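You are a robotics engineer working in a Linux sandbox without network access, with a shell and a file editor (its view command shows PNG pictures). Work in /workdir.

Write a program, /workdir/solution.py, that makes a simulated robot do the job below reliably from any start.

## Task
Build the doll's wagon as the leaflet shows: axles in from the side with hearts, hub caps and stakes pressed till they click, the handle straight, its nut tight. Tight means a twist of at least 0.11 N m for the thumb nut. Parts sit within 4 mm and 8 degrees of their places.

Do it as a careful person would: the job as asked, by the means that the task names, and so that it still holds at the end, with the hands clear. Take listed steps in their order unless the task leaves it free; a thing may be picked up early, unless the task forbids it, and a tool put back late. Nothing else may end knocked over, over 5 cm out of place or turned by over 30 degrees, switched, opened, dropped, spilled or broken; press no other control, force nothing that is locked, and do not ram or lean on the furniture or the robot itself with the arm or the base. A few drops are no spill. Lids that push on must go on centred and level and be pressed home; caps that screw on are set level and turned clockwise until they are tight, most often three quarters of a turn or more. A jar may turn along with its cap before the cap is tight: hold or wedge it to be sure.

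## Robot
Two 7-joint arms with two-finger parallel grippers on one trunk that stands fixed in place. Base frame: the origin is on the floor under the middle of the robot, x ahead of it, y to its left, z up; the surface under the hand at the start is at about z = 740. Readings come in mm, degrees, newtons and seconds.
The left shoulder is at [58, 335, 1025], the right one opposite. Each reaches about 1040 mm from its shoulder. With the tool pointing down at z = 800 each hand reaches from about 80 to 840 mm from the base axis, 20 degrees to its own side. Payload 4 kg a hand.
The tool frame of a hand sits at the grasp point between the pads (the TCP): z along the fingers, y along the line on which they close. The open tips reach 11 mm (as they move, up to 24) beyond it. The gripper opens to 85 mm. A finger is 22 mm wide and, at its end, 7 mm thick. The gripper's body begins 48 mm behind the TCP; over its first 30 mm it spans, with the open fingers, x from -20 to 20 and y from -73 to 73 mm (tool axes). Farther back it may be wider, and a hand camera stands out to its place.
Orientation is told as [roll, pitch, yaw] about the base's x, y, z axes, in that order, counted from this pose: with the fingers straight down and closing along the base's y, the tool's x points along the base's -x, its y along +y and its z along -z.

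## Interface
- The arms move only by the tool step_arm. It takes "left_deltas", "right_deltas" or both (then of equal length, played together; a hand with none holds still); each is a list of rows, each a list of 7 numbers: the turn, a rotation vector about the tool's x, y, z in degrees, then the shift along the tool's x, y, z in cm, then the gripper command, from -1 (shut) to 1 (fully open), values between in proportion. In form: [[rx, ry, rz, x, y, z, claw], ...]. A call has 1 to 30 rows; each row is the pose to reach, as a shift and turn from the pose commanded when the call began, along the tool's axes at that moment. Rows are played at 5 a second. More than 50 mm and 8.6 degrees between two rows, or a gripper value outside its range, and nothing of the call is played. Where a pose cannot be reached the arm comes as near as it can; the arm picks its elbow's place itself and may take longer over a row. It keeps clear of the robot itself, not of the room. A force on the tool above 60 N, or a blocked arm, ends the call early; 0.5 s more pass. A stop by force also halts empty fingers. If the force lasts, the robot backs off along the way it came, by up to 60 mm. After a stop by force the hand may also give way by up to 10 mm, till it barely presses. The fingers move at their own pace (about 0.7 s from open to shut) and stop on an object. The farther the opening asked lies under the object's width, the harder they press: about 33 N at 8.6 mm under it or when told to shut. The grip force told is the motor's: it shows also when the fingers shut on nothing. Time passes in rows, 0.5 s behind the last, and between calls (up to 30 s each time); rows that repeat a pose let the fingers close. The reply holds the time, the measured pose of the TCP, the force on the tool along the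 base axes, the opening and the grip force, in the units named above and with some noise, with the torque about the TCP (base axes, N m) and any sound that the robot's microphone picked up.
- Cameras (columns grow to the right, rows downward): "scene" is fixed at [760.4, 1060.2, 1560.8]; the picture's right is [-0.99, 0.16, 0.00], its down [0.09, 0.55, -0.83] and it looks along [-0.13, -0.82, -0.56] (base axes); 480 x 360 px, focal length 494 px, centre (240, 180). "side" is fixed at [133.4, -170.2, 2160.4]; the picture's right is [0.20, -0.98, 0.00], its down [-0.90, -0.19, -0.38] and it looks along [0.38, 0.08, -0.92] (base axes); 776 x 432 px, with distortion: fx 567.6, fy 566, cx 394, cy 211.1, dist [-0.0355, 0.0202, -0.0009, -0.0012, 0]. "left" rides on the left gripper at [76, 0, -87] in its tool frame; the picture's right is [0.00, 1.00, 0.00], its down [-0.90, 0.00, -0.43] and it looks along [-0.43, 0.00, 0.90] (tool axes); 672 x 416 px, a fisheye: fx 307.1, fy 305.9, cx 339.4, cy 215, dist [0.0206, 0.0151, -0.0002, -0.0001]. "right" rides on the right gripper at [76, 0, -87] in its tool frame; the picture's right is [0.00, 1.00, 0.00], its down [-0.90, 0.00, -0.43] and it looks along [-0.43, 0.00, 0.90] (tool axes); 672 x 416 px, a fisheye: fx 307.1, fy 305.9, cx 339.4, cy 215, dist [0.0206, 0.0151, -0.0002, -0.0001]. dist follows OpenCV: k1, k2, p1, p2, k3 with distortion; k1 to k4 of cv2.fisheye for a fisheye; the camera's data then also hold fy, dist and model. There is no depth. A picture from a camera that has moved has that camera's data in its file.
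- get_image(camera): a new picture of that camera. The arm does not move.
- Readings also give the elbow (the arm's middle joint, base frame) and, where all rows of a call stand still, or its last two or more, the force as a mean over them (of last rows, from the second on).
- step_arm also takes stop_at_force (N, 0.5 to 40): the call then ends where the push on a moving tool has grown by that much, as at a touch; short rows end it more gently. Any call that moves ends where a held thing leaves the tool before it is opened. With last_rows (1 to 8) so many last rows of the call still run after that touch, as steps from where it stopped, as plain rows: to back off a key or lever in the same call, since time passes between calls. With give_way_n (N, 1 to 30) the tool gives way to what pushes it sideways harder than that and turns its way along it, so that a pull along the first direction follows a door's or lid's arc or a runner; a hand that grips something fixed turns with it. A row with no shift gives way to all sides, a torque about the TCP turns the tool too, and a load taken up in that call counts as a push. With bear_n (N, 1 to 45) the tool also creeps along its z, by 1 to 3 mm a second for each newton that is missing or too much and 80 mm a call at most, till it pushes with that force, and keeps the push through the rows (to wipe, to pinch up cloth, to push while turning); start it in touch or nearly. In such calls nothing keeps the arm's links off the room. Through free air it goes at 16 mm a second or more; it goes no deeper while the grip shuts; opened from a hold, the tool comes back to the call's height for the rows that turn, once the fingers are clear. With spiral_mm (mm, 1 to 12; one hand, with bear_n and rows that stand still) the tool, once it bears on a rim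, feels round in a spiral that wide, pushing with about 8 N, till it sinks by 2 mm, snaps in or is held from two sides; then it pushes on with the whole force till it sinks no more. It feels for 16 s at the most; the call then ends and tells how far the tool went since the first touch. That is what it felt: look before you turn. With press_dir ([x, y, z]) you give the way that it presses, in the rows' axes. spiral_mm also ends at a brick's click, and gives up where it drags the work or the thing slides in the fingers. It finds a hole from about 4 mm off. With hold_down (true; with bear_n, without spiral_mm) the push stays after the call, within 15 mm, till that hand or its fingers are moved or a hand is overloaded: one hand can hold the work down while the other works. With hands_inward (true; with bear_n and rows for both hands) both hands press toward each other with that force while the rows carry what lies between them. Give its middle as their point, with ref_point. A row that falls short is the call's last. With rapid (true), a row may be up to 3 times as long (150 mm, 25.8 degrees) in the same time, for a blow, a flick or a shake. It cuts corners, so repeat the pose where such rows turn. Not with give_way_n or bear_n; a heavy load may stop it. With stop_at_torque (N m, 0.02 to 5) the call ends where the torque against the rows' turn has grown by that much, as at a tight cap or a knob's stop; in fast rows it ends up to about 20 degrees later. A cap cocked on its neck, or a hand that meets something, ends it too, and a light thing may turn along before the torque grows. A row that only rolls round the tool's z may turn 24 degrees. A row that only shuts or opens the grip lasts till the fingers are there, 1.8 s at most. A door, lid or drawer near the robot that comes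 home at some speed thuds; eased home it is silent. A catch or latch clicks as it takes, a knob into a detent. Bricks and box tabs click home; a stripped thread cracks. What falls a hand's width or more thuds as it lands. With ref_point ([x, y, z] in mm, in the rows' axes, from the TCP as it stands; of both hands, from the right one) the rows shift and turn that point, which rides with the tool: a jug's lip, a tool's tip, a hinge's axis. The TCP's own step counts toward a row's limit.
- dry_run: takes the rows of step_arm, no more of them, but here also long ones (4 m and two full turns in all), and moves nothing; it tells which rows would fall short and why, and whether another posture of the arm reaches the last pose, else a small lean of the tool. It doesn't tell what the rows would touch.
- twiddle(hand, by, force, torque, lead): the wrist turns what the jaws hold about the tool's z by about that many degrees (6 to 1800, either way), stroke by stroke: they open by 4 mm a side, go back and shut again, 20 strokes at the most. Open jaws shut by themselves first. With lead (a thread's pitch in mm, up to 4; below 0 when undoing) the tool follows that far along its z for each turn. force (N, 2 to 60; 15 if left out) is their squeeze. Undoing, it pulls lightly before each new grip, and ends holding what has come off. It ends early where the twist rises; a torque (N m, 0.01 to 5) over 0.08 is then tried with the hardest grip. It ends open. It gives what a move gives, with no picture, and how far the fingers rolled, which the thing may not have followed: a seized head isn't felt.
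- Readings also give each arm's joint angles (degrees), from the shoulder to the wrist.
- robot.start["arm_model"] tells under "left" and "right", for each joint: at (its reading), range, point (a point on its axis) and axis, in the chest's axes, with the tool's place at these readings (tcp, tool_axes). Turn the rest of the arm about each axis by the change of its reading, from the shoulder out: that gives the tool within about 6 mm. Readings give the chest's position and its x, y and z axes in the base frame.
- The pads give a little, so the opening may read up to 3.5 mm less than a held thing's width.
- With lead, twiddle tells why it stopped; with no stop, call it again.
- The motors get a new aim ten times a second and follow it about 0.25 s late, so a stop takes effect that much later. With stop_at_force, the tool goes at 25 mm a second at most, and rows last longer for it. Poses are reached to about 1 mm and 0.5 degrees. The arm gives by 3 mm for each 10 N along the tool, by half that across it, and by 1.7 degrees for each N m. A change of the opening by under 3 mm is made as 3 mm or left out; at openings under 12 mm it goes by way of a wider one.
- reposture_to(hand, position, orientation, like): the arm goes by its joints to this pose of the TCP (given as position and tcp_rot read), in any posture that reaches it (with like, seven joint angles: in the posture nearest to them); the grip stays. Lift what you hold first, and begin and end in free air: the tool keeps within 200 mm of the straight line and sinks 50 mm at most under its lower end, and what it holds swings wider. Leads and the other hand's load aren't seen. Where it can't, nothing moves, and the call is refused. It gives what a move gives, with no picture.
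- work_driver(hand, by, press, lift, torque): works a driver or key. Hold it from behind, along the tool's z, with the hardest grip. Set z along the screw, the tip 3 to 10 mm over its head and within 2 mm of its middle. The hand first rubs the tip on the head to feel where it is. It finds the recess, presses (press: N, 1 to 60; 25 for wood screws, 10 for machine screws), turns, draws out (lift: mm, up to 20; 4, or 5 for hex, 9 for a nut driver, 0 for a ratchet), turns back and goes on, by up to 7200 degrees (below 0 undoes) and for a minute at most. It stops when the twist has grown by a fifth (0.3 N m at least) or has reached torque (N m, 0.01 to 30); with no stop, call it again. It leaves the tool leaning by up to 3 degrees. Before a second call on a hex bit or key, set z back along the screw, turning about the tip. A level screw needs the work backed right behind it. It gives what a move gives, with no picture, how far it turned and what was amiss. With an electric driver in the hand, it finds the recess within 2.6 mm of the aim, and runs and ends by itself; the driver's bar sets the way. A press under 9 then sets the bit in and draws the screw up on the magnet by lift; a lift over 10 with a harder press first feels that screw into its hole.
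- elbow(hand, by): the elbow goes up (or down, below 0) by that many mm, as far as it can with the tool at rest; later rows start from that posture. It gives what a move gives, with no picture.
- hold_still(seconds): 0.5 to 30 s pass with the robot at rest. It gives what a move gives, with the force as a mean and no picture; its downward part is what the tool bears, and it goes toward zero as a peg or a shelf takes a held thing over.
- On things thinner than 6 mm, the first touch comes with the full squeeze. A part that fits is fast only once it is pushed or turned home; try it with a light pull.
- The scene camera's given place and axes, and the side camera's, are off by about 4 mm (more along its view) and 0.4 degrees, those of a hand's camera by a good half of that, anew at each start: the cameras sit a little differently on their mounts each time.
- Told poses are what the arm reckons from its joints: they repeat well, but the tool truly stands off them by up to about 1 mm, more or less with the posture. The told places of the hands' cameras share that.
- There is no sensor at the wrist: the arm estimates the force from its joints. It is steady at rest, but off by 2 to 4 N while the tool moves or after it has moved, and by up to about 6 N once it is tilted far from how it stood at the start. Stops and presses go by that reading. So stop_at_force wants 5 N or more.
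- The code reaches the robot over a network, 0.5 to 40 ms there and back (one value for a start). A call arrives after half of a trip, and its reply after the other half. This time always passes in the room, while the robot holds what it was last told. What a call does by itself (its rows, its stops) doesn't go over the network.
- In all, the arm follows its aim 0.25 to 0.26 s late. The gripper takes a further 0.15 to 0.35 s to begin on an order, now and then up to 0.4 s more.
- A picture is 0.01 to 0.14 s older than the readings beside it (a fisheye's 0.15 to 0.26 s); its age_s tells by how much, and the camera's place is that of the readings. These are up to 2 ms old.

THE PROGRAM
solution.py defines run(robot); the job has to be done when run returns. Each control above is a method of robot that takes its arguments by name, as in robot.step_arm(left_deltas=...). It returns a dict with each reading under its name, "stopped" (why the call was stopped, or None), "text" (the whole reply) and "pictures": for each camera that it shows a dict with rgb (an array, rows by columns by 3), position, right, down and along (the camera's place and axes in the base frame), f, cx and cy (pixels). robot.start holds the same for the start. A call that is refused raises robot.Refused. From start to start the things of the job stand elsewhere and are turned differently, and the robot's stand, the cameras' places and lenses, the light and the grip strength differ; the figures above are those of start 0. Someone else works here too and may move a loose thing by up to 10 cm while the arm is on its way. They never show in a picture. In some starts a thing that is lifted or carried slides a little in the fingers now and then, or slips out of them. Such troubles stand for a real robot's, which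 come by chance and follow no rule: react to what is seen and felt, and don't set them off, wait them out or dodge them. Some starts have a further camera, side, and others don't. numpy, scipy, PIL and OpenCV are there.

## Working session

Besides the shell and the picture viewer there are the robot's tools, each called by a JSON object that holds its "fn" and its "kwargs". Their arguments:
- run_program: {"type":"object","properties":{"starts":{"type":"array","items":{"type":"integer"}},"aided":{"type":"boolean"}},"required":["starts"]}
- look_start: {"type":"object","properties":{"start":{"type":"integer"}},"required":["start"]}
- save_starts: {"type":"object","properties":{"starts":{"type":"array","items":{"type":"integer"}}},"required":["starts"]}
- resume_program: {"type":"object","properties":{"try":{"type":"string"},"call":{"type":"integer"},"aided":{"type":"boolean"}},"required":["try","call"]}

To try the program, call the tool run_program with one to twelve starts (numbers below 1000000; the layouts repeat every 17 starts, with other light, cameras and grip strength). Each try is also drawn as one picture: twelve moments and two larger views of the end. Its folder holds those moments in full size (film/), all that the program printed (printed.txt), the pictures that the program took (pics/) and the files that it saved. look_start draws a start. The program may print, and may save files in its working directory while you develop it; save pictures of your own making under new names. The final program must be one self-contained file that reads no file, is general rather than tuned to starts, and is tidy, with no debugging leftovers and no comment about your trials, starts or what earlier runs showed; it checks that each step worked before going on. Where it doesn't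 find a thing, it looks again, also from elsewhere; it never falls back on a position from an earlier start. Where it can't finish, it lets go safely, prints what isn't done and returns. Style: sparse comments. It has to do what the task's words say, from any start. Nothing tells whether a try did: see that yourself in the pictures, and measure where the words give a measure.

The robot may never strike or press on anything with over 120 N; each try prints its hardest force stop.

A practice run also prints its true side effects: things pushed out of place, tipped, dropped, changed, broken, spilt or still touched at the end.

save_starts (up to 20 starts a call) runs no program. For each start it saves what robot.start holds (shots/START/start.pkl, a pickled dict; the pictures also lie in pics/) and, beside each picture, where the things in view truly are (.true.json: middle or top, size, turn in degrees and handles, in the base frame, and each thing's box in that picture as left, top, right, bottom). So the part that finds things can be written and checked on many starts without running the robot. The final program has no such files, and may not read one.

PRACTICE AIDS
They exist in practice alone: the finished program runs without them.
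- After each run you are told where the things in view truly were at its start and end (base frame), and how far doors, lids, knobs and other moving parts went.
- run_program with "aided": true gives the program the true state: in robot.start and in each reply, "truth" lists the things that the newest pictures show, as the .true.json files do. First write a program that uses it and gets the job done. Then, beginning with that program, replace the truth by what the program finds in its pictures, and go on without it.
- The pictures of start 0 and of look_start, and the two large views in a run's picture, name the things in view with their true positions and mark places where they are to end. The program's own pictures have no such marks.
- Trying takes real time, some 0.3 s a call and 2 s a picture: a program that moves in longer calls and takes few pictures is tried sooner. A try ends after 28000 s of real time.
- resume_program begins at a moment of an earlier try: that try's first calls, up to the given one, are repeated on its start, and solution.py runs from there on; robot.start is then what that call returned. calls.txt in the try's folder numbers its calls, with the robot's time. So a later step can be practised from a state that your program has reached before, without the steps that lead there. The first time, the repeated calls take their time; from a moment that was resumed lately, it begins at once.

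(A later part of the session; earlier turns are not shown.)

```bash
cd /workdir && cat src/e_find.py
```

```text
# ---------------------------------------------------------------- finding the parts

KIT = {"body": 1, "rack": 1, "cradle": 1, "long rail": 2, "short rail": 2, "handle": 1, "nut": 1, "cap": 2}
FLATS = ("long rail", "short rail", "handle")
CROSSING = [{"wheel", "axle"}] + [{"stake", kind} for kind in FLATS]


def guesses(thing):
    """Poses to start a fit from: a wheel may lean, a fallen cap may point any way, and an axle may be farther along
    its line or the other way round."""
    if thing.kind == "cap" and thing.on is None and abs(thing.T[2, 2]) < 0.9:
        return [about(thing.middle(), turn(Z * a)) @ thing.T for a in range(0, 360, 30)]
    if thing.kind == "wheel" and thing.on is None and abs(thing.T[2, 2]) < 0.1:
        foot, across = thing.middle() - 28 * Z, unit(np.cross(Z, thing.T[:3, 2]))
        return [thing.T] + [about(foot + h * Z, turn(across * a)) @ thing.T for a in (-17, 17) for h in (0, 46)]
    if thing.kind != "axle":
        return [thing.T]
    ways = [thing.T] + [about(thing.middle(), turn(Z * 180)) @ thing.T] * (thing.on is None)
    return [T @ shift(0, 0, z) for T in ways for z in (0, -6, 6, -12, 12, -18, 18)]


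def nearest(views, thing):
    return sorted(views, key=lambda view: norm(view.pose()[:2, 3] - thing.middle()[:2]))[:6]


def apart(thing, T, rivals):
    centres = put(T, [s.centre for s in thing.solids])
    return all(s.distance(put(inv(R), centres)).min() > 1 for s, R in rivals)


class Finder(Rig):
    """Keeps track of where the things are."""

    def of(self, *kinds):
        return [t for t in self.things if t.kind in kinds]

    def match(self, thing, views, give=FLAT, reach=8, beside=None):
        """Fits a thing, with one `beside` it, to the views; returns the share of its outline that matched and a score."""
        hits, count = fit({thing: give, **({beside: STILL} if beside else {})}, views, self.scene(), reach)[0]
        return hits / max(count, 15), 1.7 * hits - 0.7 * count

    def match_best(self, thing, poses, views, *how):
        """The same from the best of several first guesses."""
        results = [(self.match(thing, views, *how), thing.T) for thing.T in poses]
        result, thing.T = max(results, key=lambda result: result[0][1])
        return result

    def check(self, thing, views, give=FLAT, reach=10, least=0.5):
        """Fits a thing to the views; where they do not show it, it keeps its pose and False is returned."""
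        before = thing.T
        if self.match(thing, views, give, reach)[0] < least:
            thing.T = before
            return False
        return True

    def doubt(self, thing, views):
        """Fits a thing that should not have moved; True if the views show that it has."""
        before = thing.T
        share, score = self.match(thing, views, STILL, 5)
        thing.T = thing.T if share > 0.45 else before
        return score < -12

    def candidates(self, thing, lie, views, low, high, floor=0.0):
        """Poses in which the views seem to show the thing, where no other thing is known to be, the best first."""
        T, colours, yaws = lie
        pieces = [(s, T @ inv(thing.pose()) @ P) for t in {thing, *self.load(thing)} for s, P in t.pieces()]
        pieces += [(s, P) for kind, P in CONTENTS.get(thing.kind, []) for s in SHAPES[kind]]
        known = [t for t in self.scene() if not t.rides(thing)]
        rivals = [p for t in known if {t.kind, thing.kind} not in CROSSING for p in t.pieces()]
        for score, P in search(pieces, colours, yaws, views, low, high, known, floor):
            if score > 0.3 and apart(thing, P @ T, rivals):
                rivals += [(s, P @ T) for s in thing.solids]
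                yield P @ T

    def lies_plainly(self, thing):
        holder = {"wheel": "rack", "axle": "cradle"}.get(thing.kind)
        out = any(separation(thing.pieces(), t.pieces(), 2) >= 2 for t in self.of(holder))
        lies = LIES[thing.kind][:-1 if out else None]
        return any(abs(put(T, thing.centre)[2] + TABLE - thing.middle()[2]) < 2
                   and abs(abs(T[2, 2]) - abs(thing.T[2, 2])) < 0.12 for T, *_ in lies)

    def rest(self, thing, views):
        """Fits a loose thing as it lies on the table or, if that cannot be, propped up on something."""
        result, flat = self.match_best(thing, guesses(thing), views), thing.T
        others = [p for t in self.scene() for p in t.pieces()
                  if not t.rides(thing) and t.kind not in CONTENTS and {t.kind, thing.kind} != {"wheel", "axle"}]
        sunk = thing.kind not in FLATS and separation(thing.pieces(), others, 0) < -2
        odd = sunk or not self.lies_plainly(thing)
        if len(views) > 1 and (odd or result[0] < 0.75):
            freed = [self.match(thing, views, FREE, reach) for reach in (14, 6)][-1]
            bed = TOP.pieces() + (others if sunk else [])
            for _ in range(6):
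                thing.T = shift(0, 0, separation(thing.pieces(), bed, 0) < -1) @ thing.T
            better = freed[0] > result[0] + 0.15 and self.possible(thing)
            result, thing.T = (freed, thing.T) if odd or better else (result, flat)
        thing.propped = not self.lies_plainly(thing)
        return result

    def possible(self, thing):
        """Whether a loose thing can lie so: not afloat, not in the table and not in another of its kind."""
        own = [p for t in self.load(thing) for p in t.pieces()]
        alike = [p for t in self.scene() if t.kind == thing.kind and t is not thing for p in t.pieces()]
        rests = separation(own, TOP.pieces(), 0) > -3 and separation(own, self.clutter(thing) + TOP.pieces() * (thing.kind == "wheel"), 4) < 4
        return apart(thing, thing.T, alike) and (rests or self.lies_plainly(thing))

    def likely(self, thing, views, low, high, count):
        """So many candidates for each way that a thing may lie: on the table, on a rail or on the wagon."""
        floors = [0, 10] if thing.kind == "stake" else [0]
        if self.body.T[2, 3] > TABLE + 50 and thing is not self.body:
            floors.append(DECK)
        return [T for lie in LIES[thing.kind] for floor in floors
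                for T in itertools.islice(self.candidates(thing, lie, views, low, high, floor), count)]

    def recognise(self, thing, views, spot, radius, count=3):
        """Gives a loose thing the pose near a spot that suits the views best; False if none does."""
        low, high = np.maximum(spot[:2] - radius, self.low - 60), np.minimum(spot[:2] + radius, self.high + 60)
        poses = [thing.T] + self.likely(thing, views, low, np.maximum(high, low), count)
        least = 0.4 * thing.solids[0].radius
        best = least, thing.T, thing.propped
        for thing.T in poses:
            share, score = self.rest(thing, nearest(views, thing))
            score *= 0.85 if thing.propped else 1
            if share > (0.62 if thing.kind == "wheel" else 0.5) and score > best[0] and self.possible(thing):
                best = score, thing.T, thing.propped
        _, thing.T, thing.propped = best
        return best[0] > least

    def has_moved(self, thing, views):
        """Whether the views show a loose thing at a new place, which it is then given."""
        T, before = thing.T, thing.middle()
        doubted, thing.T = self.doubt(thing, views), T
        return doubted and self.recognise(thing, views, before, 110) and norm(thing.middle() - before) > 8

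    def watch(self, spot, count=2, distance=260):
        """Pictures of a spot from different sides: one from above, then aslant."""
        views, idle = [], sorted(self.idle(), key=lambda hand: norm(hand.shoulder - spot))
        for hand, yaw in itertools.product(idle, (60, 150, 300, 240, 20)):
            if len(views) < count:
                stances = [(heading(spot - hand.shoulder) + hand.side * (yaw + a), tilt)
                           for tilt in ((-12, -22, 0, 30) if views else (10, -10, 30, -25)) for a in (0, 20, -20)]
                views += filter(None, [self.look_at(hand, spot, distance, stances, 0.2)])
        return views

    def sweep(self, offset):
        """Pictures from above, each hand's of its half of the table."""
        places = [(430, 360, 20), (770, 350, 20), (680, 110, 40), (420, 110, 100)]
        stances = [(turned, tilt) for tilt in (15, 5, -8, -20) for turned in (0, 25, -20, 50)]
        views = [self.look_at(hand, np.array([x - offset, self.middle + (y + offset) * hand.side, TABLE]), 340,
                              [((yaw + offset + a) * hand.side, b) for a, b in stances])
                 for hand in self.idle() for x, y, yaw in places]
        return [v for v in views if v]

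    def hints(self, thing):
        """Spots where a thing may be: where it was last, then whatever looks like it on the table."""
        yield np.r_[thing.middle()[:2], TABLE + 10]
        for offset in (0, 70):
            views = self.sweep(offset)
            if self.recognise(thing, views, self.body.middle(), 900, 5):
                yield thing.middle()
            yield from [put(T, thing.centre) for T in self.likely(thing, views, self.low, self.high, 1)]

    def locate(self, thing):
        thing.lost, last = True, thing.T
        for spot in self.hints(thing):
            views = self.watch(spot, *(4, 210) * (thing.kind == "cap"))
            for other in self.scene()[:-1]:
                near = norm((other.middle() - spot)[:2]) < 110 + other.solids[0].radius
                if near and other.on is None and other.kind not in ("block", *CONTENTS):
                    self.has_moved(other, views)
            if self.recognise(thing, views, spot, 170):
                there = thing.middle()
                if norm((there - spot)[:2]) < 60 or self.recognise(thing, self.watch(there), there, 40):
                    thing.lost = False
                    return
        thing.T = last
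        raise Trouble(f"the {thing.kind} is nowhere to be seen")

    def find_block(self):
        views = [View(h, self.robot.start["pictures"][h.name], self.hands) for h in self.hands]
        block = Thing("block", shift())
        for x, y, yaw in ((680, 110, 30), (720, 50, 60), (640, 180, 0)):
            views += filter(None, [self.look_at(h, np.array([x, y * h.side - 60, TABLE]), 380, [(yaw * h.side, 0)])
                                   for h in self.hands])
            for block.T in self.candidates(block, LIES["block"][0], views, (620, -400), (860, 250)):
                if self.match(block, views[2:])[0] > 0.3:
                    return block, views
        raise Trouble("the work place is not in view")

    def survey(self):
        """Finds all things and, from them, how the cameras sit on the hands."""
        self.things, self.fixed = [], [TRUNK]
        block, views = self.find_block()
        self.things.append(block)
        self.fixed.append(furniture(block))
        self.middle = block.T[1, 3]
        self.right.wall = self.middle + WALL
        self.low, self.high = np.array([200, self.middle - 520]), np.array([980, self.middle + 560])
        for offset in (0, 70):
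            views += self.sweep(offset)
            for kind, count in KIT.items():
                found = self.candidates(Thing(kind, shift()), LIES[kind][0], views, self.low, self.high)
                for T in itertools.islice(found, count - len(self.of(kind))):
                    self.things += [Thing(kind, T)] + [Thing(k, T @ P) for k, P in CONTENTS.get(kind, [])]
            missing = [kind for kind, count in KIT.items() if len(self.of(kind)) < count]
            if not missing:
                break
        else:
            raise Trouble(f"not found: {', '.join(missing)}")
        self.body = self.of("body")[0]
        marks = dict.fromkeys(self.of("body", "block", "cap", *FLATS), FLAT)
        for hand in (self.right, self.left):
            s = hand.side
            for yaw, tilt in ((110, -15), (190, 30), (260, -10)):
                stances = [(s * (yaw + a), tilt * b) for b in (1, 0.5, 0) for a in (0, -25, 25)]
                views += filter(None, [self.look_at(hand, self.body.middle() + (-30, 30 * s, 0), 230, stances)])
            fit(marks, [v for v in views[2:] if v.hand is hand], self.scene(), tune=True)
        for thing in self.things:
            if thing.kind in FLATS:
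                self.recognise(thing, nearest(views[2:], thing), thing.middle(), 30)
            else:
                self.match(thing, nearest(views[2:], thing), *[(2, 2, 0, 0, 0, 2), 4] * (thing.kind == "wheel"))
        for _ in CORNERS:
            stake = Thing("stake", self.body.T)
            self.things.append(stake)
            stake.lost = True
            if self.recognise(stake, views[2:], self.body.middle(), 900, 5):
                stake.lost = False
            else:
                self.locate(stake)
```

```bash
cd /workdir && cat src/f_handle.py
```

```text
# ---------------------------------------------------------------- handling

HOVER = shift(0, 0, -65)
TILTS = (0, 15, -15, 25, -30, 35, 45, 53, 60)
SQUARE, ASKEW = (0, 180), (30, -30, 50, -50, 150, 210, 130, 230)
LEVEL = (140, 180, 180)

# How each kind may be held: the point, the width there, how far under it the tips go, the turns of the closing
# line from its y axis and, if the hold will do to fit it, the least, best and most angle from its z to the tool's.
HOLDS = {
    "wheel": [((0, 0, -6), 56, depth, [0], (40, 90, 95)) for depth in (9, 5)],
    "axle": [((0, 0, z), 6, depth, [0], (57, 68, 92)) for depth in (10, 5.5) for z in (-90, -112)],
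    "cap": [((0, 0, -6.5), 17.6, 5.2, [0], (33, 45, 55)), ((0, 0, -11.5), 17.6, 9, [0], (70, 90, 95))],
    "stake": [((0, 0, -15), 17, 6, [0], None), ((0, 0, -34), 9.8, 4.6, [0], (36, 45, 55)),
              ((0, 0, -15), 17, 2.5, [0], None), ((0, 0, -24), 48, 4.5, (90, 270), None),
              ((0, 0, -15), 17, 6, ASKEW[:4], None)],
    "long rail": [((x, 0, 5), 22, 3.3, SQUARE, LEVEL) for x in (0, 25, -25)]
                 + [((x, 0, 5), 22, 3.3, SQUARE + ASKEW, None) for x in (0, 55, -55)],
    "short rail": [((0, 0, 5), 22, 3.3, SQUARE, LEVEL)] + [((x, 0, 5), 22, 3.3, SQUARE + ASKEW, None) for x in (0, 35, -35)],
    "handle": [((x, 0, 4.5), 22, 2.8, SQUARE + ASKEW, None) for x in (50, 20)]
              + [((2, 0, 4.5), 22, 2.8, SQUARE, LEVEL), ((94, 0, 4.5), 48, 2.8, SQUARE, None)],
    "nut": [((0, 0, 7), 24.2, 5, [0], None), ((0, 0, 7), 24.2, 0, [0], (177, 180, 180))],
}
ROLLS = {"axle": (0, 10, -10, 20, -20), "wheel": (0, 12, -12)}
TIP_UP = shift(25) @ about((0, 0, -18), turn(Y * 14))
DETOURS = {"axle": [shift(0, 0, -50), TIP_UP]}
FITTERS = {"wheel": ["left"], "axle": ["left"], "cap": ["left"], "handle": ["left"], "nut": ["right"]}


class Grip:
    """Where the tool is, in a thing's frame, when the finger tips reach `beyond` past a point of it."""

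    def __init__(self, point, along, camera, width, beyond, spare=14, aside=0.0):
        self.T = self.held = frame(point, along, camera) @ shift(aside, 0, beyond - tip_of(width))
        self.width, self.opening, self.twin, self.penalty = width, min(width + spare, 85), np.eye(4), 0.0

    def stages(self):
        """Openings, with the tool's pose for each. The tips sink as they close, so to sweep a flat thing
        square the hand starts low and rises."""
        if self.held is self.T:
            return [(self.opening, self.T)]
        widths = np.linspace(self.opening, self.width, 5)
        return [(w, self.T @ shift(0, 0, tip_of(self.width) - tip_of(to))) for w, to in zip(widths, widths[1:])]


CARRY = [Grip((-62, 0, -56), Z, s * Y, 22, 30, 20) for s in (1, -1)]
DRAW = [Grip((124, 0, -35), -Z, s * X, 24, 5) for s in (1, -1)]


def leaning(down, toward, tilt):
    """The tool's z and x with the camera toward `toward` and that side tilted up."""
    c, s = np.cos(np.radians(tilt)), np.sin(np.radians(tilt))
    return c * down + s * toward, c * toward - s * down


def pinch(pose, point, width, depth, skew, tilt, spare):
    """A grip with a level closing line whose lowest corner is `depth` under the point."""
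    c, s = np.cos(np.radians(tilt)), abs(np.sin(np.radians(tilt)))
    aside = np.clip(11 - depth * s, 0, 11) * min(1, abs(tilt) / 30)
    toward = spin(Z, skew) @ unit(np.cross(Z, pose[:3, 1]))
    along, camera = leaning(-Z, toward, tilt) @ pose[:3, :3]
    return Grip(point, along, camera, width, (depth - (11 - aside) * s) / c, spare, aside * np.sign(tilt))


def twins(kind, T):
    """The poses that a thing cannot be told from T in; a round thing's have their y axis level."""
    if kind in FLATS:
        return [T] if kind == "handle" else [T, T @ turn(Z * 180)]
    poses = [T] + {"wheel": [T @ OVER], "nut": [T @ shift(0, 0, 14) @ OVER]}.get(kind, [])
    if abs(T[2, 2]) > 0.9:
        return [frame(P[:3, 3], P[:3, 2], spin(Z, a)[0]) for P in poses for a in range(0, 360, 15)]
    return [frame(P[:3, 3], P[:3, 2], s * Z) for P in poses for s in (1, -1)]


def grips(kind, T, fitting):
    """The grips on a thing that lies at T; with `fitting`, only those that will do to fit it."""
    for pose in twins(kind, T)[:1 if kind in FLATS else None]:
        holds = [hold for hold in HOLDS[kind] if hold[-1] or not fitting]
        for rank, (point, width, depth, skews, slants) in enumerate(holds):
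            depth = min(depth, put(pose, point)[2] - TABLE - 1.4)
            for skew, tilt, tight, roll in itertools.product(skews, TILTS, (False, True), ROLLS.get(kind, [0])):
                askew = skew in ASKEW
                spare = (7 if tight else 14) + (8 if width > 50 else 0) + (abs(wrap(2 * skew)) / 2.7 if askew else 0)
                if depth < 0 or fitting and askew:
                    continue
                grip = pinch(pose, point, width, depth, skew, tilt, spare)
                grip.twin = inv(T) @ pose @ turn(Z * roll)
                grip.penalty = 0.2 * rank + 0.6 * tight + 1.5 * askew + abs(roll) / 25
                slant = angle(grip.T[:3, 2], Z)
                if askew:
                    grip.held = pinch(pose, point, width, depth, 180 * round(skew / 180), tilt, spare).T
                if not fitting or slants[0] <= slant <= slants[2]:
                    grip.penalty += abs(slant - slants[1]) / 40 if fitting else abs(tilt) / 60
                    yield grip


class Handler(Finder):
    """Takes things, puts them down and keeps the work place clear."""

    def __init__(self, robot):
        super().__init__(robot)
        self.zones, self.daring, self.dice = {}, 0.0, np.random.default_rng(1)

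    def loose(self, *kinds):
        return [t for t in self.of(*kinds) if t.on is None and not t.lost]

    def fitters(self, kind):
        return [h for h in self.hands if h.name in FITTERS.get(kind, [h.name])]

    def stance(self, hand, T, opening, obstacles, bound=np.inf):
        """The cost of coming to T along the tool and leaving so."""
        cost = self.cost(hand, T, opening, obstacles)
        return cost + self.cost(hand, T @ HOVER, opening, obstacles) if cost < bound else np.inf

    def takes(self, thing, hands, options, where=None, more=()):
        """The (cost, hand, grip) by which a thing can be taken where it is, or at `where`."""
        start = thing.pose() if where is None else where
        own = [(s, start @ inv(thing.pose()) @ P) for t in self.load(thing) for s, P in t.pieces()]
        around = {hand: self.obstacles(hand, [thing]) + own + list(more) for hand in hands}
        for grip in sorted(options, key=lambda g: g.penalty):
            for hand in hands:
                cost = grip.penalty + self.stance(hand, start @ grip.twin @ grip.stages()[0][1], grip.opening, around[hand])
                if cost < np.inf:
                    squared = [(s, start @ grip.twin @ grip.T @ inv(grip.held)) for s in thing.solids]
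                    sweeps = grip.held is not grip.T and separation(squared, self.clutter(thing), 0) < 0
                    yield cost + 2 * sweeps + self.daring * self.dice.random(), hand, grip

    def ease(self, thing, where, more=()):
        """What it costs to take a thing from a place so that it can be fitted."""
        takes = self.takes(thing, self.fitters(thing.kind), grips(thing.kind, where, True), where, more)
        return min((take[0] for take in itertools.islice(takes, 4)), default=8)

    def plan(self, thing, takes, goals, crowd=()):
        """The best (cost, hand, grip, goal) to bring a thing to one of the goals, or None."""
        best, known = (np.inf,), {}
        around = {hand: self.obstacles(hand, [thing]) + list(crowd) for hand in self.hands}
        for cost, hand, grip in sorted(takes, key=lambda take: take[0]):
            for goal in goals if cost < best[0] else ():
                T = goal @ grip.held
                key = hand, grip.opening, *np.round(T[:3] * [20, 20, 20, 1]).ravel()
                if key not in known:
                    known[key] = self.stance(hand, T, grip.opening, around[hand], best[0] - cost)
                    known[key] += self.daring * self.dice.random() + 0.8 * max(hand.side * T[1, 2], 0)
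                    if any(hand.posture(goal @ P @ grip.held, 1)[1] >= 1 for P in DETOURS.get(thing.kind, [])):
                        known[key] = np.inf
                if cost + known[key] < best[0]:
                    best = cost + known[key], hand, grip, goal
        return best if best[0] < np.inf else None

    def reach(self, hand, thing, grip, give=FLAT):
        """Brings the open fingers round a thing, by sight, and shuts them."""
        self.grip(hand, max(grip.opening, 55))
        self.travel(hand, thing.pose() @ grip.T @ HOVER)
        view, before = self.look(hand), thing.middle()
        if not thing.rides(self.body) and self.has_moved(self.body, [view]):
            self.body.lost = True
            raise Trouble("the wagon is not where it was")
        if not self.check(thing, [view], give, least=0.55) or norm(thing.middle() - before) > 7:
            thing.lost = thing.on is None
            raise Trouble(f"the {thing.kind} is not where it was")
        for stage, (opening, place) in enumerate(grip.stages()):
            T = thing.pose() @ place
            self.grip(hand, opening)
            if stage == 0:
                self.settle(hand, T @ shift(0, 0, -35))
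            if self.line(hand, T, 10, stop_at_force=12) and norm(hand.T[:3, 3] - T[:3, 3]) > 3:
                thing.lost = thing.on is None
                raise Trouble(f"the fingers met something at the {thing.kind}")
        self.grip(hand, 0)
        if not -4.5 < hand.width - grip.width < (3 if grip.held is grip.T else 20):
            self.grip(hand, grip.opening)
            thing.lost = thing.on is None
            raise Trouble(f"the fingers missed the {thing.kind}")

    def take(self, hand, thing, grip, lift=True):
        for rider in self.load(thing):
            rider.T = inv(grip.twin) @ rider.T if rider.on is thing else rider.T
        thing.T = thing.T @ grip.twin
        self.reach(hand, thing, grip)
        error = inv(hand.T) @ thing.pose() @ grip.T
        thing.on, thing.propped = hand, False
        thing.T = shift(error[0, 3], 0, error[2, 3]) @ turn(Y * turn_of(error)[1]) @ inv(grip.held)
        hand.opening, hand.held = grip.opening, grip.held
        if lift:
            self.lift(hand, 60)

    def lift(self, hand, height):
        def fine(T):
            q, strain = hand.posture(T)
            return strain < 1 and separation(hand.pieces(T, q=q), self.other(hand).pieces(), 15) >= 15

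        above = shift(0, 0, height) @ hand.aim
        if not fine(above):
            self.settle(hand, shift(0, 0, 20) @ hand.aim)
            drawn_in = (self.raised(hand, above, 0) or [above])[0]
            above = drawn_in if fine(drawn_in) else hand.aim @ shift(0, 0, 20 - height)
        if self.line(hand, above, 15):
            raise Trouble("stopped while lifting")
        hand.free = hand.aim

    def let_go(self, hand, back=HOVER):
        self.grip(hand, hand.opening)
        self.line(hand, hand.aim @ back)
        hand.busy, hand.free = False, hand.aim

    def set_down(self, hand, thing, goal):
        T = goal @ inv(thing.T)
        self.travel(hand, shift(0, 0, 45) @ T, steady=thing is self.body or len(self.load(thing)) > 1)
        self.line(hand, shift(0, 0, 8) @ T, 10, stop_at_force=12)
        self.line(hand, shift(0, 0, -1) @ T, 4, stop_at_force=8)
        self.leave(hand, thing, goal)

    def leave(self, hand, thing, goal):
        thing.on, thing.T = None, goal
        self.let_go(hand)
        self.grip(hand, max(hand.opening, 55))
        topples = thing.kind == "cap" and goal[2, 2] > -0.9
        thing.lost = topples or not self.check(thing, [self.look(hand)], least=0.55)
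        if thing.lost:
            self.locate(thing)

    def upright(self):
        return self.body.pose()[2, 2] > 0.9

    def bring(self, goals):
        """Carries the wagon or, once it is on its wheels, draws it by the tongue to one of these places."""
        body, upright = self.body, self.upright()
        choice = self.plan(body, self.takes(body, self.idle(), DRAW if upright else CARRY), goals)
        if choice is None:
            raise Trouble("the wagon cannot be moved")
        _, hand, grip, goal = choice
        self.take(hand, body, grip, lift=not upright)
        if not upright:
            return self.set_down(hand, body, goal)
        self.line(hand, goal @ inv(body.T), 6)
        self.leave(hand, body, body.pose())

    def spots(self, thing, movers):
        """Poses on the table, outside the work zones, where a thing has room; the best first."""
        cell, corner = 4.0, np.array([100, self.middle - 700])
        free = np.ones((250, 350), np.uint8)
        for solid, T in self.clutter(thing, *self.hands) + sum(self.zones.values(), []):
            cells = ((put(T, solid.corners)[:, :2] - corner) / cell).astype(np.int32)
            cv2.fillConvexPoly(free, cv2.convexHull(cells[:, ::-1].copy()), 0)
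        room = cv2.distanceTransform(free, cv2.DIST_L2, 5) * cell
        grid = np.array(list(itertools.product(range(290, 760, 20), self.middle + np.arange(-480, 500, 20))))
        spans = [np.min([abs(norm(grid - h.shoulder[:2], axis=1) - 480) for h in hands], 0)
                 for hands in (movers, self.fitters(thing.kind))]
        far = sum(np.maximum(span - 130, 0) / 100 + 9 * (span > 250) for span in spans)
        far = far + norm(grid - thing.middle()[:2], axis=1) / 600
        options = []
        laden = int(len(self.load(thing)) > 1)
        shape = np.vstack([put(inv(thing.pose()) @ T, s.skin) for t in self.load(thing) for s, T in t.pieces()])
        for rank, (lie, _, yaws) in enumerate(LIES[thing.kind][laden:2 if laden or thing.kind == "cap" else 1]):
            for yaw in range(0, 360, 30) if len(yaws) > 1 else [0]:
                skin = put(turn(Z * yaw) @ lie, shape)[::3, :2]
                gap = room[tuple(((grid[:, None] + skin - corner) / cell).astype(int).T)].min(0)
                score = far + 12 / np.minimum(gap + 0.1, 45) + 9 * (gap < 16) + 0.3 * self.dice.random(len(grid))
                options += [(score[i] + 0.1 * rank, level(*grid[i], yaw) @ lie) for i in np.argsort(score)[:12] if score[i] < 9]
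        return [T for _, T in sorted(options, key=lambda option: option[0])]

    def place_for(self, thing, takes):
        """The plan to put a thing where it is out of the way and easy to take for fitting, or None."""
        zones = sum(self.zones.values(), [])
        takes = sorted(takes, key=lambda take: take[0])
        slants = [(hand, *grip.T[2, :3].round(1)) for _, hand, grip in takes]
        takes = [take for i, take in enumerate(takes) if i < 12 or slants.index(slants[i]) == i]
        best = np.inf, None
        for rank, spot in enumerate(self.spots(thing, {hand for _, hand, _ in takes}) if takes else []):
            if best[0] < 1.2 + rank / 15 + self.daring or rank > 70:
                break
            ease = self.ease(thing, spot, zones)
            choice = ease < best[0] and self.plan(thing, takes, twins(thing.kind, spot))
            if choice and ease + (choice[0] - takes[0][0]) / 2 < best[0]:
                best = ease + (choice[0] - takes[0][0]) / 2, choice
        return best[1]

    def move_aside(self, thing):
        """Moves a thing to a better place or, where it is hemmed in, one of its neighbours."""
        near = {t: separation(t.pieces(), thing.pieces(), 70) for t in self.loose(*HOLDS) if t is not thing}
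        neighbours = sorted((t for t in near if near[t] < 70 and t.kind not in ("wheel", "axle")), key=near.get)
        for mover in self.burden(thing) + [thing] + neighbours:
            if mover is thing or self.daring or not self.burden(mover):
                takes = list(self.takes(mover, self.idle(), grips(mover.kind, mover.pose(), False)))
                choice = self.place_for(mover, takes)
                if choice:
                    _, hand, grip, goal = choice
                    self.take(hand, mover, grip)
                    return self.set_down(hand, mover, goal)
        home, away = self.body.pose(), self.room_for(thing)
        if not away:
            thing.lost = True
            raise Trouble(f"the {thing.kind} cannot be taken")
        self.bring(away)
        self.locate(thing)
        self.move_aside(thing)
        self.bring([home])

    def room_for(self, thing):
        """Places to which the wagon can slide to get clear of a thing that it hems in."""
        wagon, others = [p for t in self.load(self.body) for p in t.pieces()], self.clutter(self.body)

        def gap(by, pieces):
            return separation([(s, shift(*by) @ P) for s, P in wagon], pieces, 70)

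        least = min(gap(0 * X, others), 4) - 1.5
        for far in (80, 140, 200) * int(gap(0 * X, thing.pieces()) < 50):
            ways = [by for by in (far * spin(Z, a)[0] for a in range(0, 360, 20)) if gap(by, thing.pieces()) >= 70
                    and all(gap(by * s, others) >= least for s in np.linspace(0.1, 1, 8))]
            if ways:
                return [shift(*by) @ self.body.pose() for by in ways]
        return []

    def burden(self, thing):
        """The things that lean on a flat one."""
        return [t for t in self.loose(*HOLDS) if thing.kind in FLATS and t.propped and t is not thing
                and separation(t.pieces(), thing.pieces(), 4) < 4]

    def clear(self, zone):
        for _ in range(20):
            inside = [t for t in self.loose("stake", "cap", "nut", *FLATS) if separation(t.pieces(), zone, 0) < 0]
            if not inside:
                return
            self.move_aside(min(inside, key=lambda t: t.kind in FLATS))
        raise Trouble("the work place cannot be cleared")

    def choose(self, things, goals, crowd=()):
        """The best (thing, hand, grip, goal) for fitting one of the things, or None."""
        plans = {t: self.plan(t, self.takes(t, self.fitters(t.kind), grips(t.kind, t.pose(), True)), goals, crowd)
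                 for t in things if t.kind in ("axle", "wheel") or not t.propped and not self.burden(t)}
        thing = min(filter(plans.get, plans), key=lambda t: plans[t][0], default=None)
        return thing and (thing, *plans[thing][1:])

    def fetch(self, kind, goals, crowd=(), among=None):
        """Takes a thing of a kind so that it can be brought to one of the goals; returns hand, thing and goal."""
        for _ in range(5):
            things = sorted(among or self.loose(kind), key=lambda t: (t.propped, len(self.burden(t))))
            choice = self.choose(things, goals, crowd)
            if choice:
                thing, hand, grip, goal = choice
                self.take(hand, thing, grip)
                return hand, thing, goal
            if things:
                self.move_aside(things[self.dice.integers(len(things)) if self.daring else 0])
        raise Trouble(f"no {kind} can be brought to its place")

    def drop_off(self, hand, thing):
        """Puts down what a hand still holds: at a free place if it can, else straight down."""
        grip = Grip((0, 0, 0), Z, X, 0, 0, hand.opening)
        grip.held = inv(thing.T)
        choice = thing is not self.body and self.place_for(thing, [(0, hand, grip)])
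        if choice and not self.daring > 2:
            self.set_down(hand, thing, choice[3])
            thing.lost = True
            return
        self.line(hand, shift(0, 0, TABLE + 25 - hand.T[2, 3]) @ hand.aim, 8, stop_at_force=8)
        self.lose(hand)
        self.let_go(hand)

    def free_hands(self, keep=()):
        for hand in self.hands:
            if not self.load(hand) and hand.claw == -1 and hand.width > 1.5:
                self.grip(hand, min(hand.width + 14, 85))
            if norm(hand.T[:3, 3] - hand.free[:3, 3]) > 5 and not self.body.rides(hand):
                self.line(hand, hand.free, 12)
            hand.busy = False
        for thing in self.things:
            if thing.on in self.hands and thing not in keep:
                self.drop_off(thing.on, thing)
```

```bash
cd /workdir && sed -n 1,330p src/g_build.py
```

```text
# ---------------------------------------------------------------- building

HEART_SIDE, FAR_SIDE = -HALF_WIDTH, HALF_WIDTH
SEATED, HOME = -6.5, -9.0
RAILS = [("long rail", shift(0, y, 12)) for y in (-42, 42)] + [
    ("short rail", shift(x, 0, 22) @ turn(Z * 90)) for x in (-87, 87)]
TIGHT = 0.17
TAPS = [np.zeros(3)] + [r * spin(Z, a)[0] for r, first in ((1, 0), (2, 30)) for a in range(first, 360, 60)]

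TONGUE_END = (158, 0, -35)
TONGUE = Grip(TONGUE_END, *leaning(Z, -X, 60), 24, 12, 20)
OUTLINE = np.vstack([s.corners for s in SHAPES["body"]]
                    + [put(shift(x, 0, AXLE_DEPTH + 2) @ turn(X * 90), SHAPES["wheel"][0].corners) for x in AXLES])
CROSSBAR = Grip((94, 0, 4.5), *leaning(-Z, -X, 40), 48, 9, 16)
ON_DECK = frame((-50, 0, tip_of(0)), -Z, -X)
UPRIGHT = shift(7, 0, -DECK) @ OVER     # the body after it is turned over, in its frame before that


def bore(x, y, way=1):
    """The pose of something on the line of an axle that points to the far side, or with way -1 back."""
    return frame((x, y, AXLE_DEPTH), way * Y, -Z)


def bolster(x):
    return Grip((x, 28, -56), *leaning(Z, Y, -30), 22, 18, 20)


def spear(wheel, side, roll, depth):
    """An axle that far through a standing wheel; it points a little down, or the wheel would tip and jam on it."""
    way = side * unit(wheel.pose()[:3, 2] * [1, 1, 0])
    tip = wheel.middle() - 7 * way + 0.7 * Z + depth * (way - 0.087 * Z)
    return frame(tip, way - 0.14 * Z, Z) @ turn(Z * roll)


def tipped(degrees, gap=0.0, spun=True):
    """The wagon, held by its tongue and tipped up from where it lay upside down; `gap` over the table."""
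    P = shift(-110 * spun) @ about(TONGUE_END, turn(Z * 180 * spun) @ turn(Y * degrees))
    return shift(0, 0, -gap - put(P, OUTLINE)[:, 2].max()) @ P


def buffer(x, y, camera):
    """The tool with its shut fingers across the line of an axle."""
    return frame((x, y, AXLE_DEPTH), Z, camera * Y) @ shift(0, 0, 8 - tip_of(0))


# For each stage of the upturned body: its best place, the room it needs, and poses the left and right hand must take.
FOOT = [box((-112, 112), (-67, 67), (-60, 0)), box((100, 182), (-22, 22), (-60, 0))]
STAGES = {
    "axles": ((490, -150, 0),
              FOOT + [box((-95, 95), (-165, -55), (-75, -13)), box((-85, 85), (-245, -55), (-110, -28))],
              [buffer(x, -92, 1) for x in AXLES], [bolster(x).T for x in AXLES]),
    "wheels": ((490, -150, 180), FOOT + [box((-105, 105), (-125, 140), (-75, -11))],
               [buffer(x, 62, -1) for x in AXLES], [buffer(x, -92, -1) for x in AXLES]),
    "upright": ((480, -160, 90), [box((-130, 130), (-95, 95), (-70, 0)), box((130, 262), (-55, 55), (-70, 0))],
                [TONGUE.T, TONGUE.T @ HOVER, tipped(68, 40) @ TONGUE.T, tipped(90, 30) @ TONGUE.T,
                 UPRIGHT @ shift(*STUD) @ CROSSBAR.T, frame((94, 42, -125), Z, X)],
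                [frame((149, 0, -70), Z, -X), frame((-80, 42, -125), Z, -X)]),
}


class Builder(Handler):
    """The steps of the leaflet."""

    def __init__(self, robot):
        super().__init__(robot)
        self.places, self.fast, self.overview, self.inspected = {}, set(), None, False

    def choose_places(self):
        """Picks for each stage a place within easy reach from which few parts have to be moved."""
        staying = self.loose("stake", "cap", "nut", *FLATS)
        for name, ((x, y, yaw), room, *poses) in STAGES.items():
            stored = [] if name == "upright" else self.of("wheel", "axle")
            fixed = [p for t in self.of("rack", "cradle", "block") + stored + self.fixed for p in t.pieces()]
            options = []
            for dx, dy, turned in itertools.product(range(-60, 61, 20), range(-140, 101, 20), range(-20, 21, 10)):
                P = level(x + dx, y + dy, yaw + turned) @ OVER
                zone = [(s, P) for s in room]
                if separation(fixed, zone, 0) >= 0:
                    inside = [t for t in staying if separation(t.pieces(), zone, 0) < 0]
                    options.append((np.hypot(dx, dy) / 80 + abs(turned) / 30 + 0.5 * len(inside), P, inside))
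            best = np.inf,
            for cost, P, inside in sorted(options, key=lambda option: option[0]):
                if cost < best[0]:
                    cost += sum(self.cost(h, P @ T, 40, fixed) for h, some in zip(self.hands, poses) for T in some)
                    best = min(best, (cost, P, inside), key=lambda option: option[0])
            if best[0] == np.inf:
                raise Trouble("there is no room to work")
            self.places[name], self.zones[name] = best[1], [(s, best[1]) for s in room]
            staying = [t for t in staying if t not in best[2]]

    def stage(self, name):
        """Clears the place of a stage and brings the body there."""
        body = self.body
        if self.upright():
            self.zones = {name: [(s, body.pose() @ inv(UPRIGHT)) for s in STAGES["upright"][1]]}
            return self.clear(self.zones[name])
        self.zones = {key: self.zones[key] for key in itertools.dropwhile(name.__ne__, self.zones)}
        self.clear(self.zones[name])
        away = inv(self.places[name]) @ body.pose()
        if norm(away[:3, 3]) > 12 or norm(turn_of(away)) > 6 or body.propped:
            self.bring([self.places[name]])

    def see_body(self, hand):
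        """Measures where the body stands, from well above."""
        body, before = self.body, self.body.middle()
        across = heading(body.pose()[:3, 1])
        stances = [(across + a + side, tilt) for tilt in (-5, 10, -20, 25) for a in (0, -20, 20, -45, 45) for side in (0, 180)]
        self.overview = self.look_at(hand, before + Z * 20, 250, stances, 0.22)
        if self.overview is None:
            raise Trouble("the wagon cannot be looked at")
        if not self.check(body, [self.overview], least=0.62) or norm(body.middle() - before) > 3:
            body.lost = not self.recognise(body, [self.overview], before, 50)
        if body.lost or norm(body.middle() - before) > 25:
            raise Trouble("the wagon is not where it was")

    def both_views(self, hand, thing, T):
        """Brings a held thing to a pose; pictures of it by its own hand and, from aslant, by the other."""
        self.travel(hand, T @ inv(thing.T), steady=thing.kind == "axle")
        hand.busy = True
        ahead = heading(np.cross(hand.T[:3, 1], Z))
        turns = (90, 120, 60, 140, 40, 160, 20) if thing.kind in ("axle", "stake") else (45, 30, 65, 90, 0, 120, 150)
        stances = [(ahead + s * a, tilt) for tilt in (-22, -8, -34, 10) for a in turns for s in (1, -1)]
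        other = self.other(hand)
        side = self.look(other) if other.busy else self.look_at(other, T[:3, 3] - 15 * Z, 235, stances, 0.15)
        return [self.look(hand)] + [side] * bool(side)

    def in_hand(self, thing, views, target):
        """Measures how a held thing, which may have slid in the fingers, stands to its target."""
        before = thing.T
        starts = [turn(Y * a) @ T for T in guesses(thing) + [shift(0, 0, 8) @ before] for a in (0, -7, 7)]
        snug = self.match(thing, views, SNUG, 8)[1]
        self.match_best(thing, starts, views, SLID, 12)
        gain = self.match(thing, views, SLID, 4)[1] - snug
        if gain < 9 + (0 if len(self.load(thing)) > 1 else 1.5 * norm((thing.T - before)[:3, 3])):
            thing.T = before
        if self.match(thing, views, SNUG, 8, target)[0] < 0.45:
            thing.T = before
            raise Trouble(f"the {thing.kind} sits askew in the fingers")

    def still_there(self, views):
        self.body.lost = self.doubt(self.body, views)
        if self.body.lost:
            raise Trouble("the wagon is not where it was")

    def present(self, hand, thing, place):
        """Brings a held thing to a place in the body's frame and measures both again there."""
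        views = self.both_views(hand, thing, self.body.pose() @ place)
        self.still_there(views)
        self.in_hand(thing, views, self.body)

    def insert(self, hand, thing, goal, way, start, slack, spread=2.0):
        """Slides a held thing `start` mm along `way` to its goal; where it butts, it tries round about."""
        self.make_way(hand)
        across = frame((0, 0, 0), way, np.roll(way, 1) + 0.1)
        for tap in TAPS:
            T = shift(*put(across, tap * spread)) @ goal @ inv(thing.T)
            self.settle(hand, shift(*-way * start) @ T)
            self.line(hand, T, 1.5, stop_at_force=5)
            if (T - hand.T)[:3, 3] @ way < slack:
                return
            self.line(hand, shift(*-way * (start + 4)) @ T, 8)
        raise Trouble(f"the {thing.kind} does not go in")

    def release(self, hand, thing, place, back=HOVER):
        thing.on, thing.T = self.body, place
        self.let_go(hand, back)
        self.confirm(thing, [self.look(hand)])

    def sits(self, thing, views):
        place = thing.T
        seen = self.check(thing, views, (3, 3, 3, 4, 4, 4), 8, 0.45) and norm(put(thing.T - place, thing.centre)) < 5
        thing.T = place
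        return seen

    def confirm(self, thing, views):
        """Makes sure that a fitted part is at its place: if it is not seen there, that it lies nowhere else."""
        place = thing.T
        if self.sits(thing, views) or self.sits(thing, self.watch(thing.middle(), distance=220)):
            return
        expected = thing.middle()
        thing.move_to(None)
        try:
            self.locate(thing)
            astray = norm(thing.middle() - expected) > 5
        except Trouble:
            astray = False
        if astray:
            self.fast.discard(thing)
            raise Trouble(f"the {thing.kind} is not at its place")
        thing.on, thing.T, thing.lost = self.body, place, False

    def part(self, kind, place):
        """The part that is fitted at a place of the body, or None."""
        return next((t for t in self.of(kind) if t.on is self.body and norm((t.T - place)[:3, 3]) < 15), None)

    def press(self, ways, most):
        """Pushes on with these hands, each its way, till something clicks."""
        clicks = self.clicks
        for _ in range(0, most, 2):
            stopped = self.lines({hand: shift(*2 * way) @ hand.aim for hand, way in ways.items()}, 2)
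            if stopped or self.clicks > clicks or any(hand.force @ way < -50 for hand, way in ways.items()):
                break
        return self.clicks > clicks

    def wheel_on_axle(self):
        """An axle in the left hand, the wheel on it and where that stood; it is speared unless it is on already."""
        left = self.left
        for axle, wheel in itertools.product(self.loose("axle"), self.loose("wheel")):
            x, y, z = put(inv(axle.pose()), wheel.middle())
            if np.hypot(x, y) < 12 and -SHAFT < z < 0 and abs(wheel.T[:3, 2] @ axle.T[:3, 2]) > 0.85:
                wheel.on, wheel.T = axle, shift(0, 0, z)
        for wheel in (t for t in self.of("wheel") if t.on in self.of("axle")):
            stood = wheel.pose()
            if wheel.on.on is None:
                self.fetch("axle", [self.body.pose() @ shift(0, 0, -60) @ bore(0, -70)], among=[wheel.on])
            return wheel.on, wheel, stood
        around = self.obstacles(left, self.of("axle"))
        spears = []
        for roll, wheel, side in itertools.product((0, 15, -15), self.loose("wheel"), (1, -1)):
            path = [(solid, spear(wheel, side, roll, -12)) for solid in SHAPES["axle"]]
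            if abs(wheel.pose()[2, 2]) < 0.15 and separation(path, around, 4) >= 4:
                spears.append((spear(wheel, side, roll, 25), wheel, side, roll))
        hemmed = [wheel for wheel in self.loose("wheel") if self.ease(wheel, wheel.pose()) > 1.5]
        goals = [goal for goal, wheel, *_ in spears if wheel in hemmed]
        if self.daring or not self.choose(self.loose("axle"), goals):
            goals = [goal for goal, *_ in spears]
        _, axle, goal = self.fetch("axle", goals)
        wheel, *how = next(rest for T, *rest in spears if T is goal)
        views = self.both_views(left, axle, shift(0, 0, 35) @ spear(wheel, *how, -25))
        wheel.lost = not any(self.check(wheel, views, (give, give, 0.1, 2, 2, 5), 2 * give) for give in (5, 12))
        if wheel.lost:
            raise Trouble("the wheel is not where it was")
        self.in_hand(axle, views, wheel)
        self.make_way(left)
        self.settle(left, spear(wheel, *how, -8) @ inv(axle.T))
        self.line(left, spear(wheel, *how, 25) @ inv(axle.T), 2.5, stop_at_force=5)
        stood, wheel.on, wheel.T = wheel.T, axle, shift(0, 0, -18)
        self.line(left, left.aim @ axle.T @ turn(Z * -how[1]) @ TIP_UP @ turn(Z * how[1]) @ inv(axle.T), 5)
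        self.lift(left, 70)
        return axle, wheel, stood

    def fit_axle(self, x):
        left, right, body = *self.hands, self.body
        self.stage("axles")
        self.see_body(right)
        axle, wheel, stood = self.wheel_on_axle()
        held = inv(axle.T)[2, 3] + 10
        self.travel(left, body.pose() @ shift(0, 0, -70) @ bore(40, -110) @ inv(axle.T) @ turn(Y * 5), steady=True)
        for by in (33, -36):
            self.settle(left, left.aim @ turn(Y * by))
        views = self.both_views(left, axle, body.pose() @ shift(0, 0, -30) @ bore(x, HEART_SIDE - 50))
        along = [shift(0, 0, z) for z in range(int(held), 0, 4)]
        if self.match_best(wheel, along, views, (2, 2, 5, 8, 8, 0), 10)[0] < 0.4:
            wheel.on, wheel.T, wheel.lost = None, stood, True
            raise Trouble("the wheel is not on the axle")
        self.still_there(views)
        self.in_hand(axle, views, body)

        right.busy = True
        self.reach(right, body, bolster(x), STILL)
        right.opening, way, depth = 50, body.pose()[:3, 1], -inv(axle.T)[2, 3] - 38
        self.insert(left, axle, body.pose() @ bore(x, HEART_SIDE + depth), way, depth + 4, depth - 30)
        depth += (left.aim @ axle.T - body.pose() @ bore(x, HEART_SIDE + depth))[:3, 3] @ way
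        pinched = (inv(body.pose()) @ left.aim @ inv(left.held))[1, 3] - HEART_SIDE
        for stroke in [(100 - depth) / 2] * 2:
            start = body.pose() @ bore(x, HEART_SIDE + pinched - stroke) @ left.held
            self.grip(left, 20)
            self.settle(left, start)
            self.grip(left, 0)
            self.line(left, shift(*way * stroke) @ start, 2.5, stop_at_force=10)
            depth += (left.aim - start)[:3, 3] @ way
        axle.move_to(body)
        wheel.move_to(body)
        self.let_go(left)
        axle.T, wheel.T = bore(x, HEART_SIDE - 14 + SHAFT), bore(x, HEART_SIDE - 7) @ shift(-1.5)
        self.push_home(left, x, SHAFT - 14 - depth)
        self.lift(left, 60)
        left.busy = False
        self.let_go(right)
        self.see_body(right)
        for part in (axle, wheel):
            self.confirm(part, [self.overview])

    def behind(self, hand, x, gap):
        """The tool's pose with the shut fingers that far from the head of an axle that is home."""
        return self.body.pose() @ buffer(x, HEART_SIDE - 37 - gap, hand.side)

    def push_home(self, hand, x, out=0.0):
        """Pushes an axle that stands out by so much home with the shut fingers, which stay behind its head."""
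        self.grip(hand, 0)
        self.travel(hand, shift(0, 0, 50) @ self.behind(hand, x, out + 20))
        hand.busy = True
        self.settle(hand, self.behind(hand, x, out + 20))
        for gap, pace, force in ((6, 5, 9), (0.5, 2, 6)):
            self.line(hand, self.behind(hand, x, gap), pace, stop_at_force=force)
        if norm((hand.T - self.behind(hand, x, 0))[:3, 3]) > 6:
            raise Trouble("the axle does not slide home")

    def slip_on(self, kind, x, y, start, slack):
        """Puts a wheel or a cap on the far end of an axle, which the right hand backs."""
        left, right = self.hands
        self.stage("wheels")
        self.see_body(right)
        places = [bore(x, y, -1) @ turn(Z * a) for a in (0, 180)]
        goals = [self.body.pose() @ shift(0, 4) @ place for place in places]
        _, thing, goal = self.fetch(kind, goals, right.pieces(self.behind(right, x, 0), 0))
        place = places[goal is goals[1]]
        self.present(left, thing, shift(0, start + 20, -22) @ place)
        self.push_home(right, x)
        self.insert(left, thing, self.body.pose() @ place, -self.body.pose()[:3, 1], start, slack)
        return thing

    def fit_wheel(self, x):
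        wheel = self.slip_on("wheel", x, FAR_SIDE + 8, 31, 12)
        self.release(self.left, wheel, bore(x, FAR_SIDE + 8, -1) @ shift(-1.5))
        self.lift(self.right, 60)

    def fit_cap(self, x):
        left, right, body = *self.hands, self.body
        cap = self.part("cap", bore(x, FAR_SIDE + 15))
        if cap:
            self.see_body(right)
            self.push_home(right, x)
        else:
            cap = self.slip_on("cap", x, FAR_SIDE + 14, 17, 5.5)
            self.release(left, cap, bore(x, FAR_SIDE + 16, -1))
        self.grip(left, 0)
        outside, way = body.pose() @ buffer(x, FAR_SIDE + 51, -1), body.pose()[:3, 1]
```

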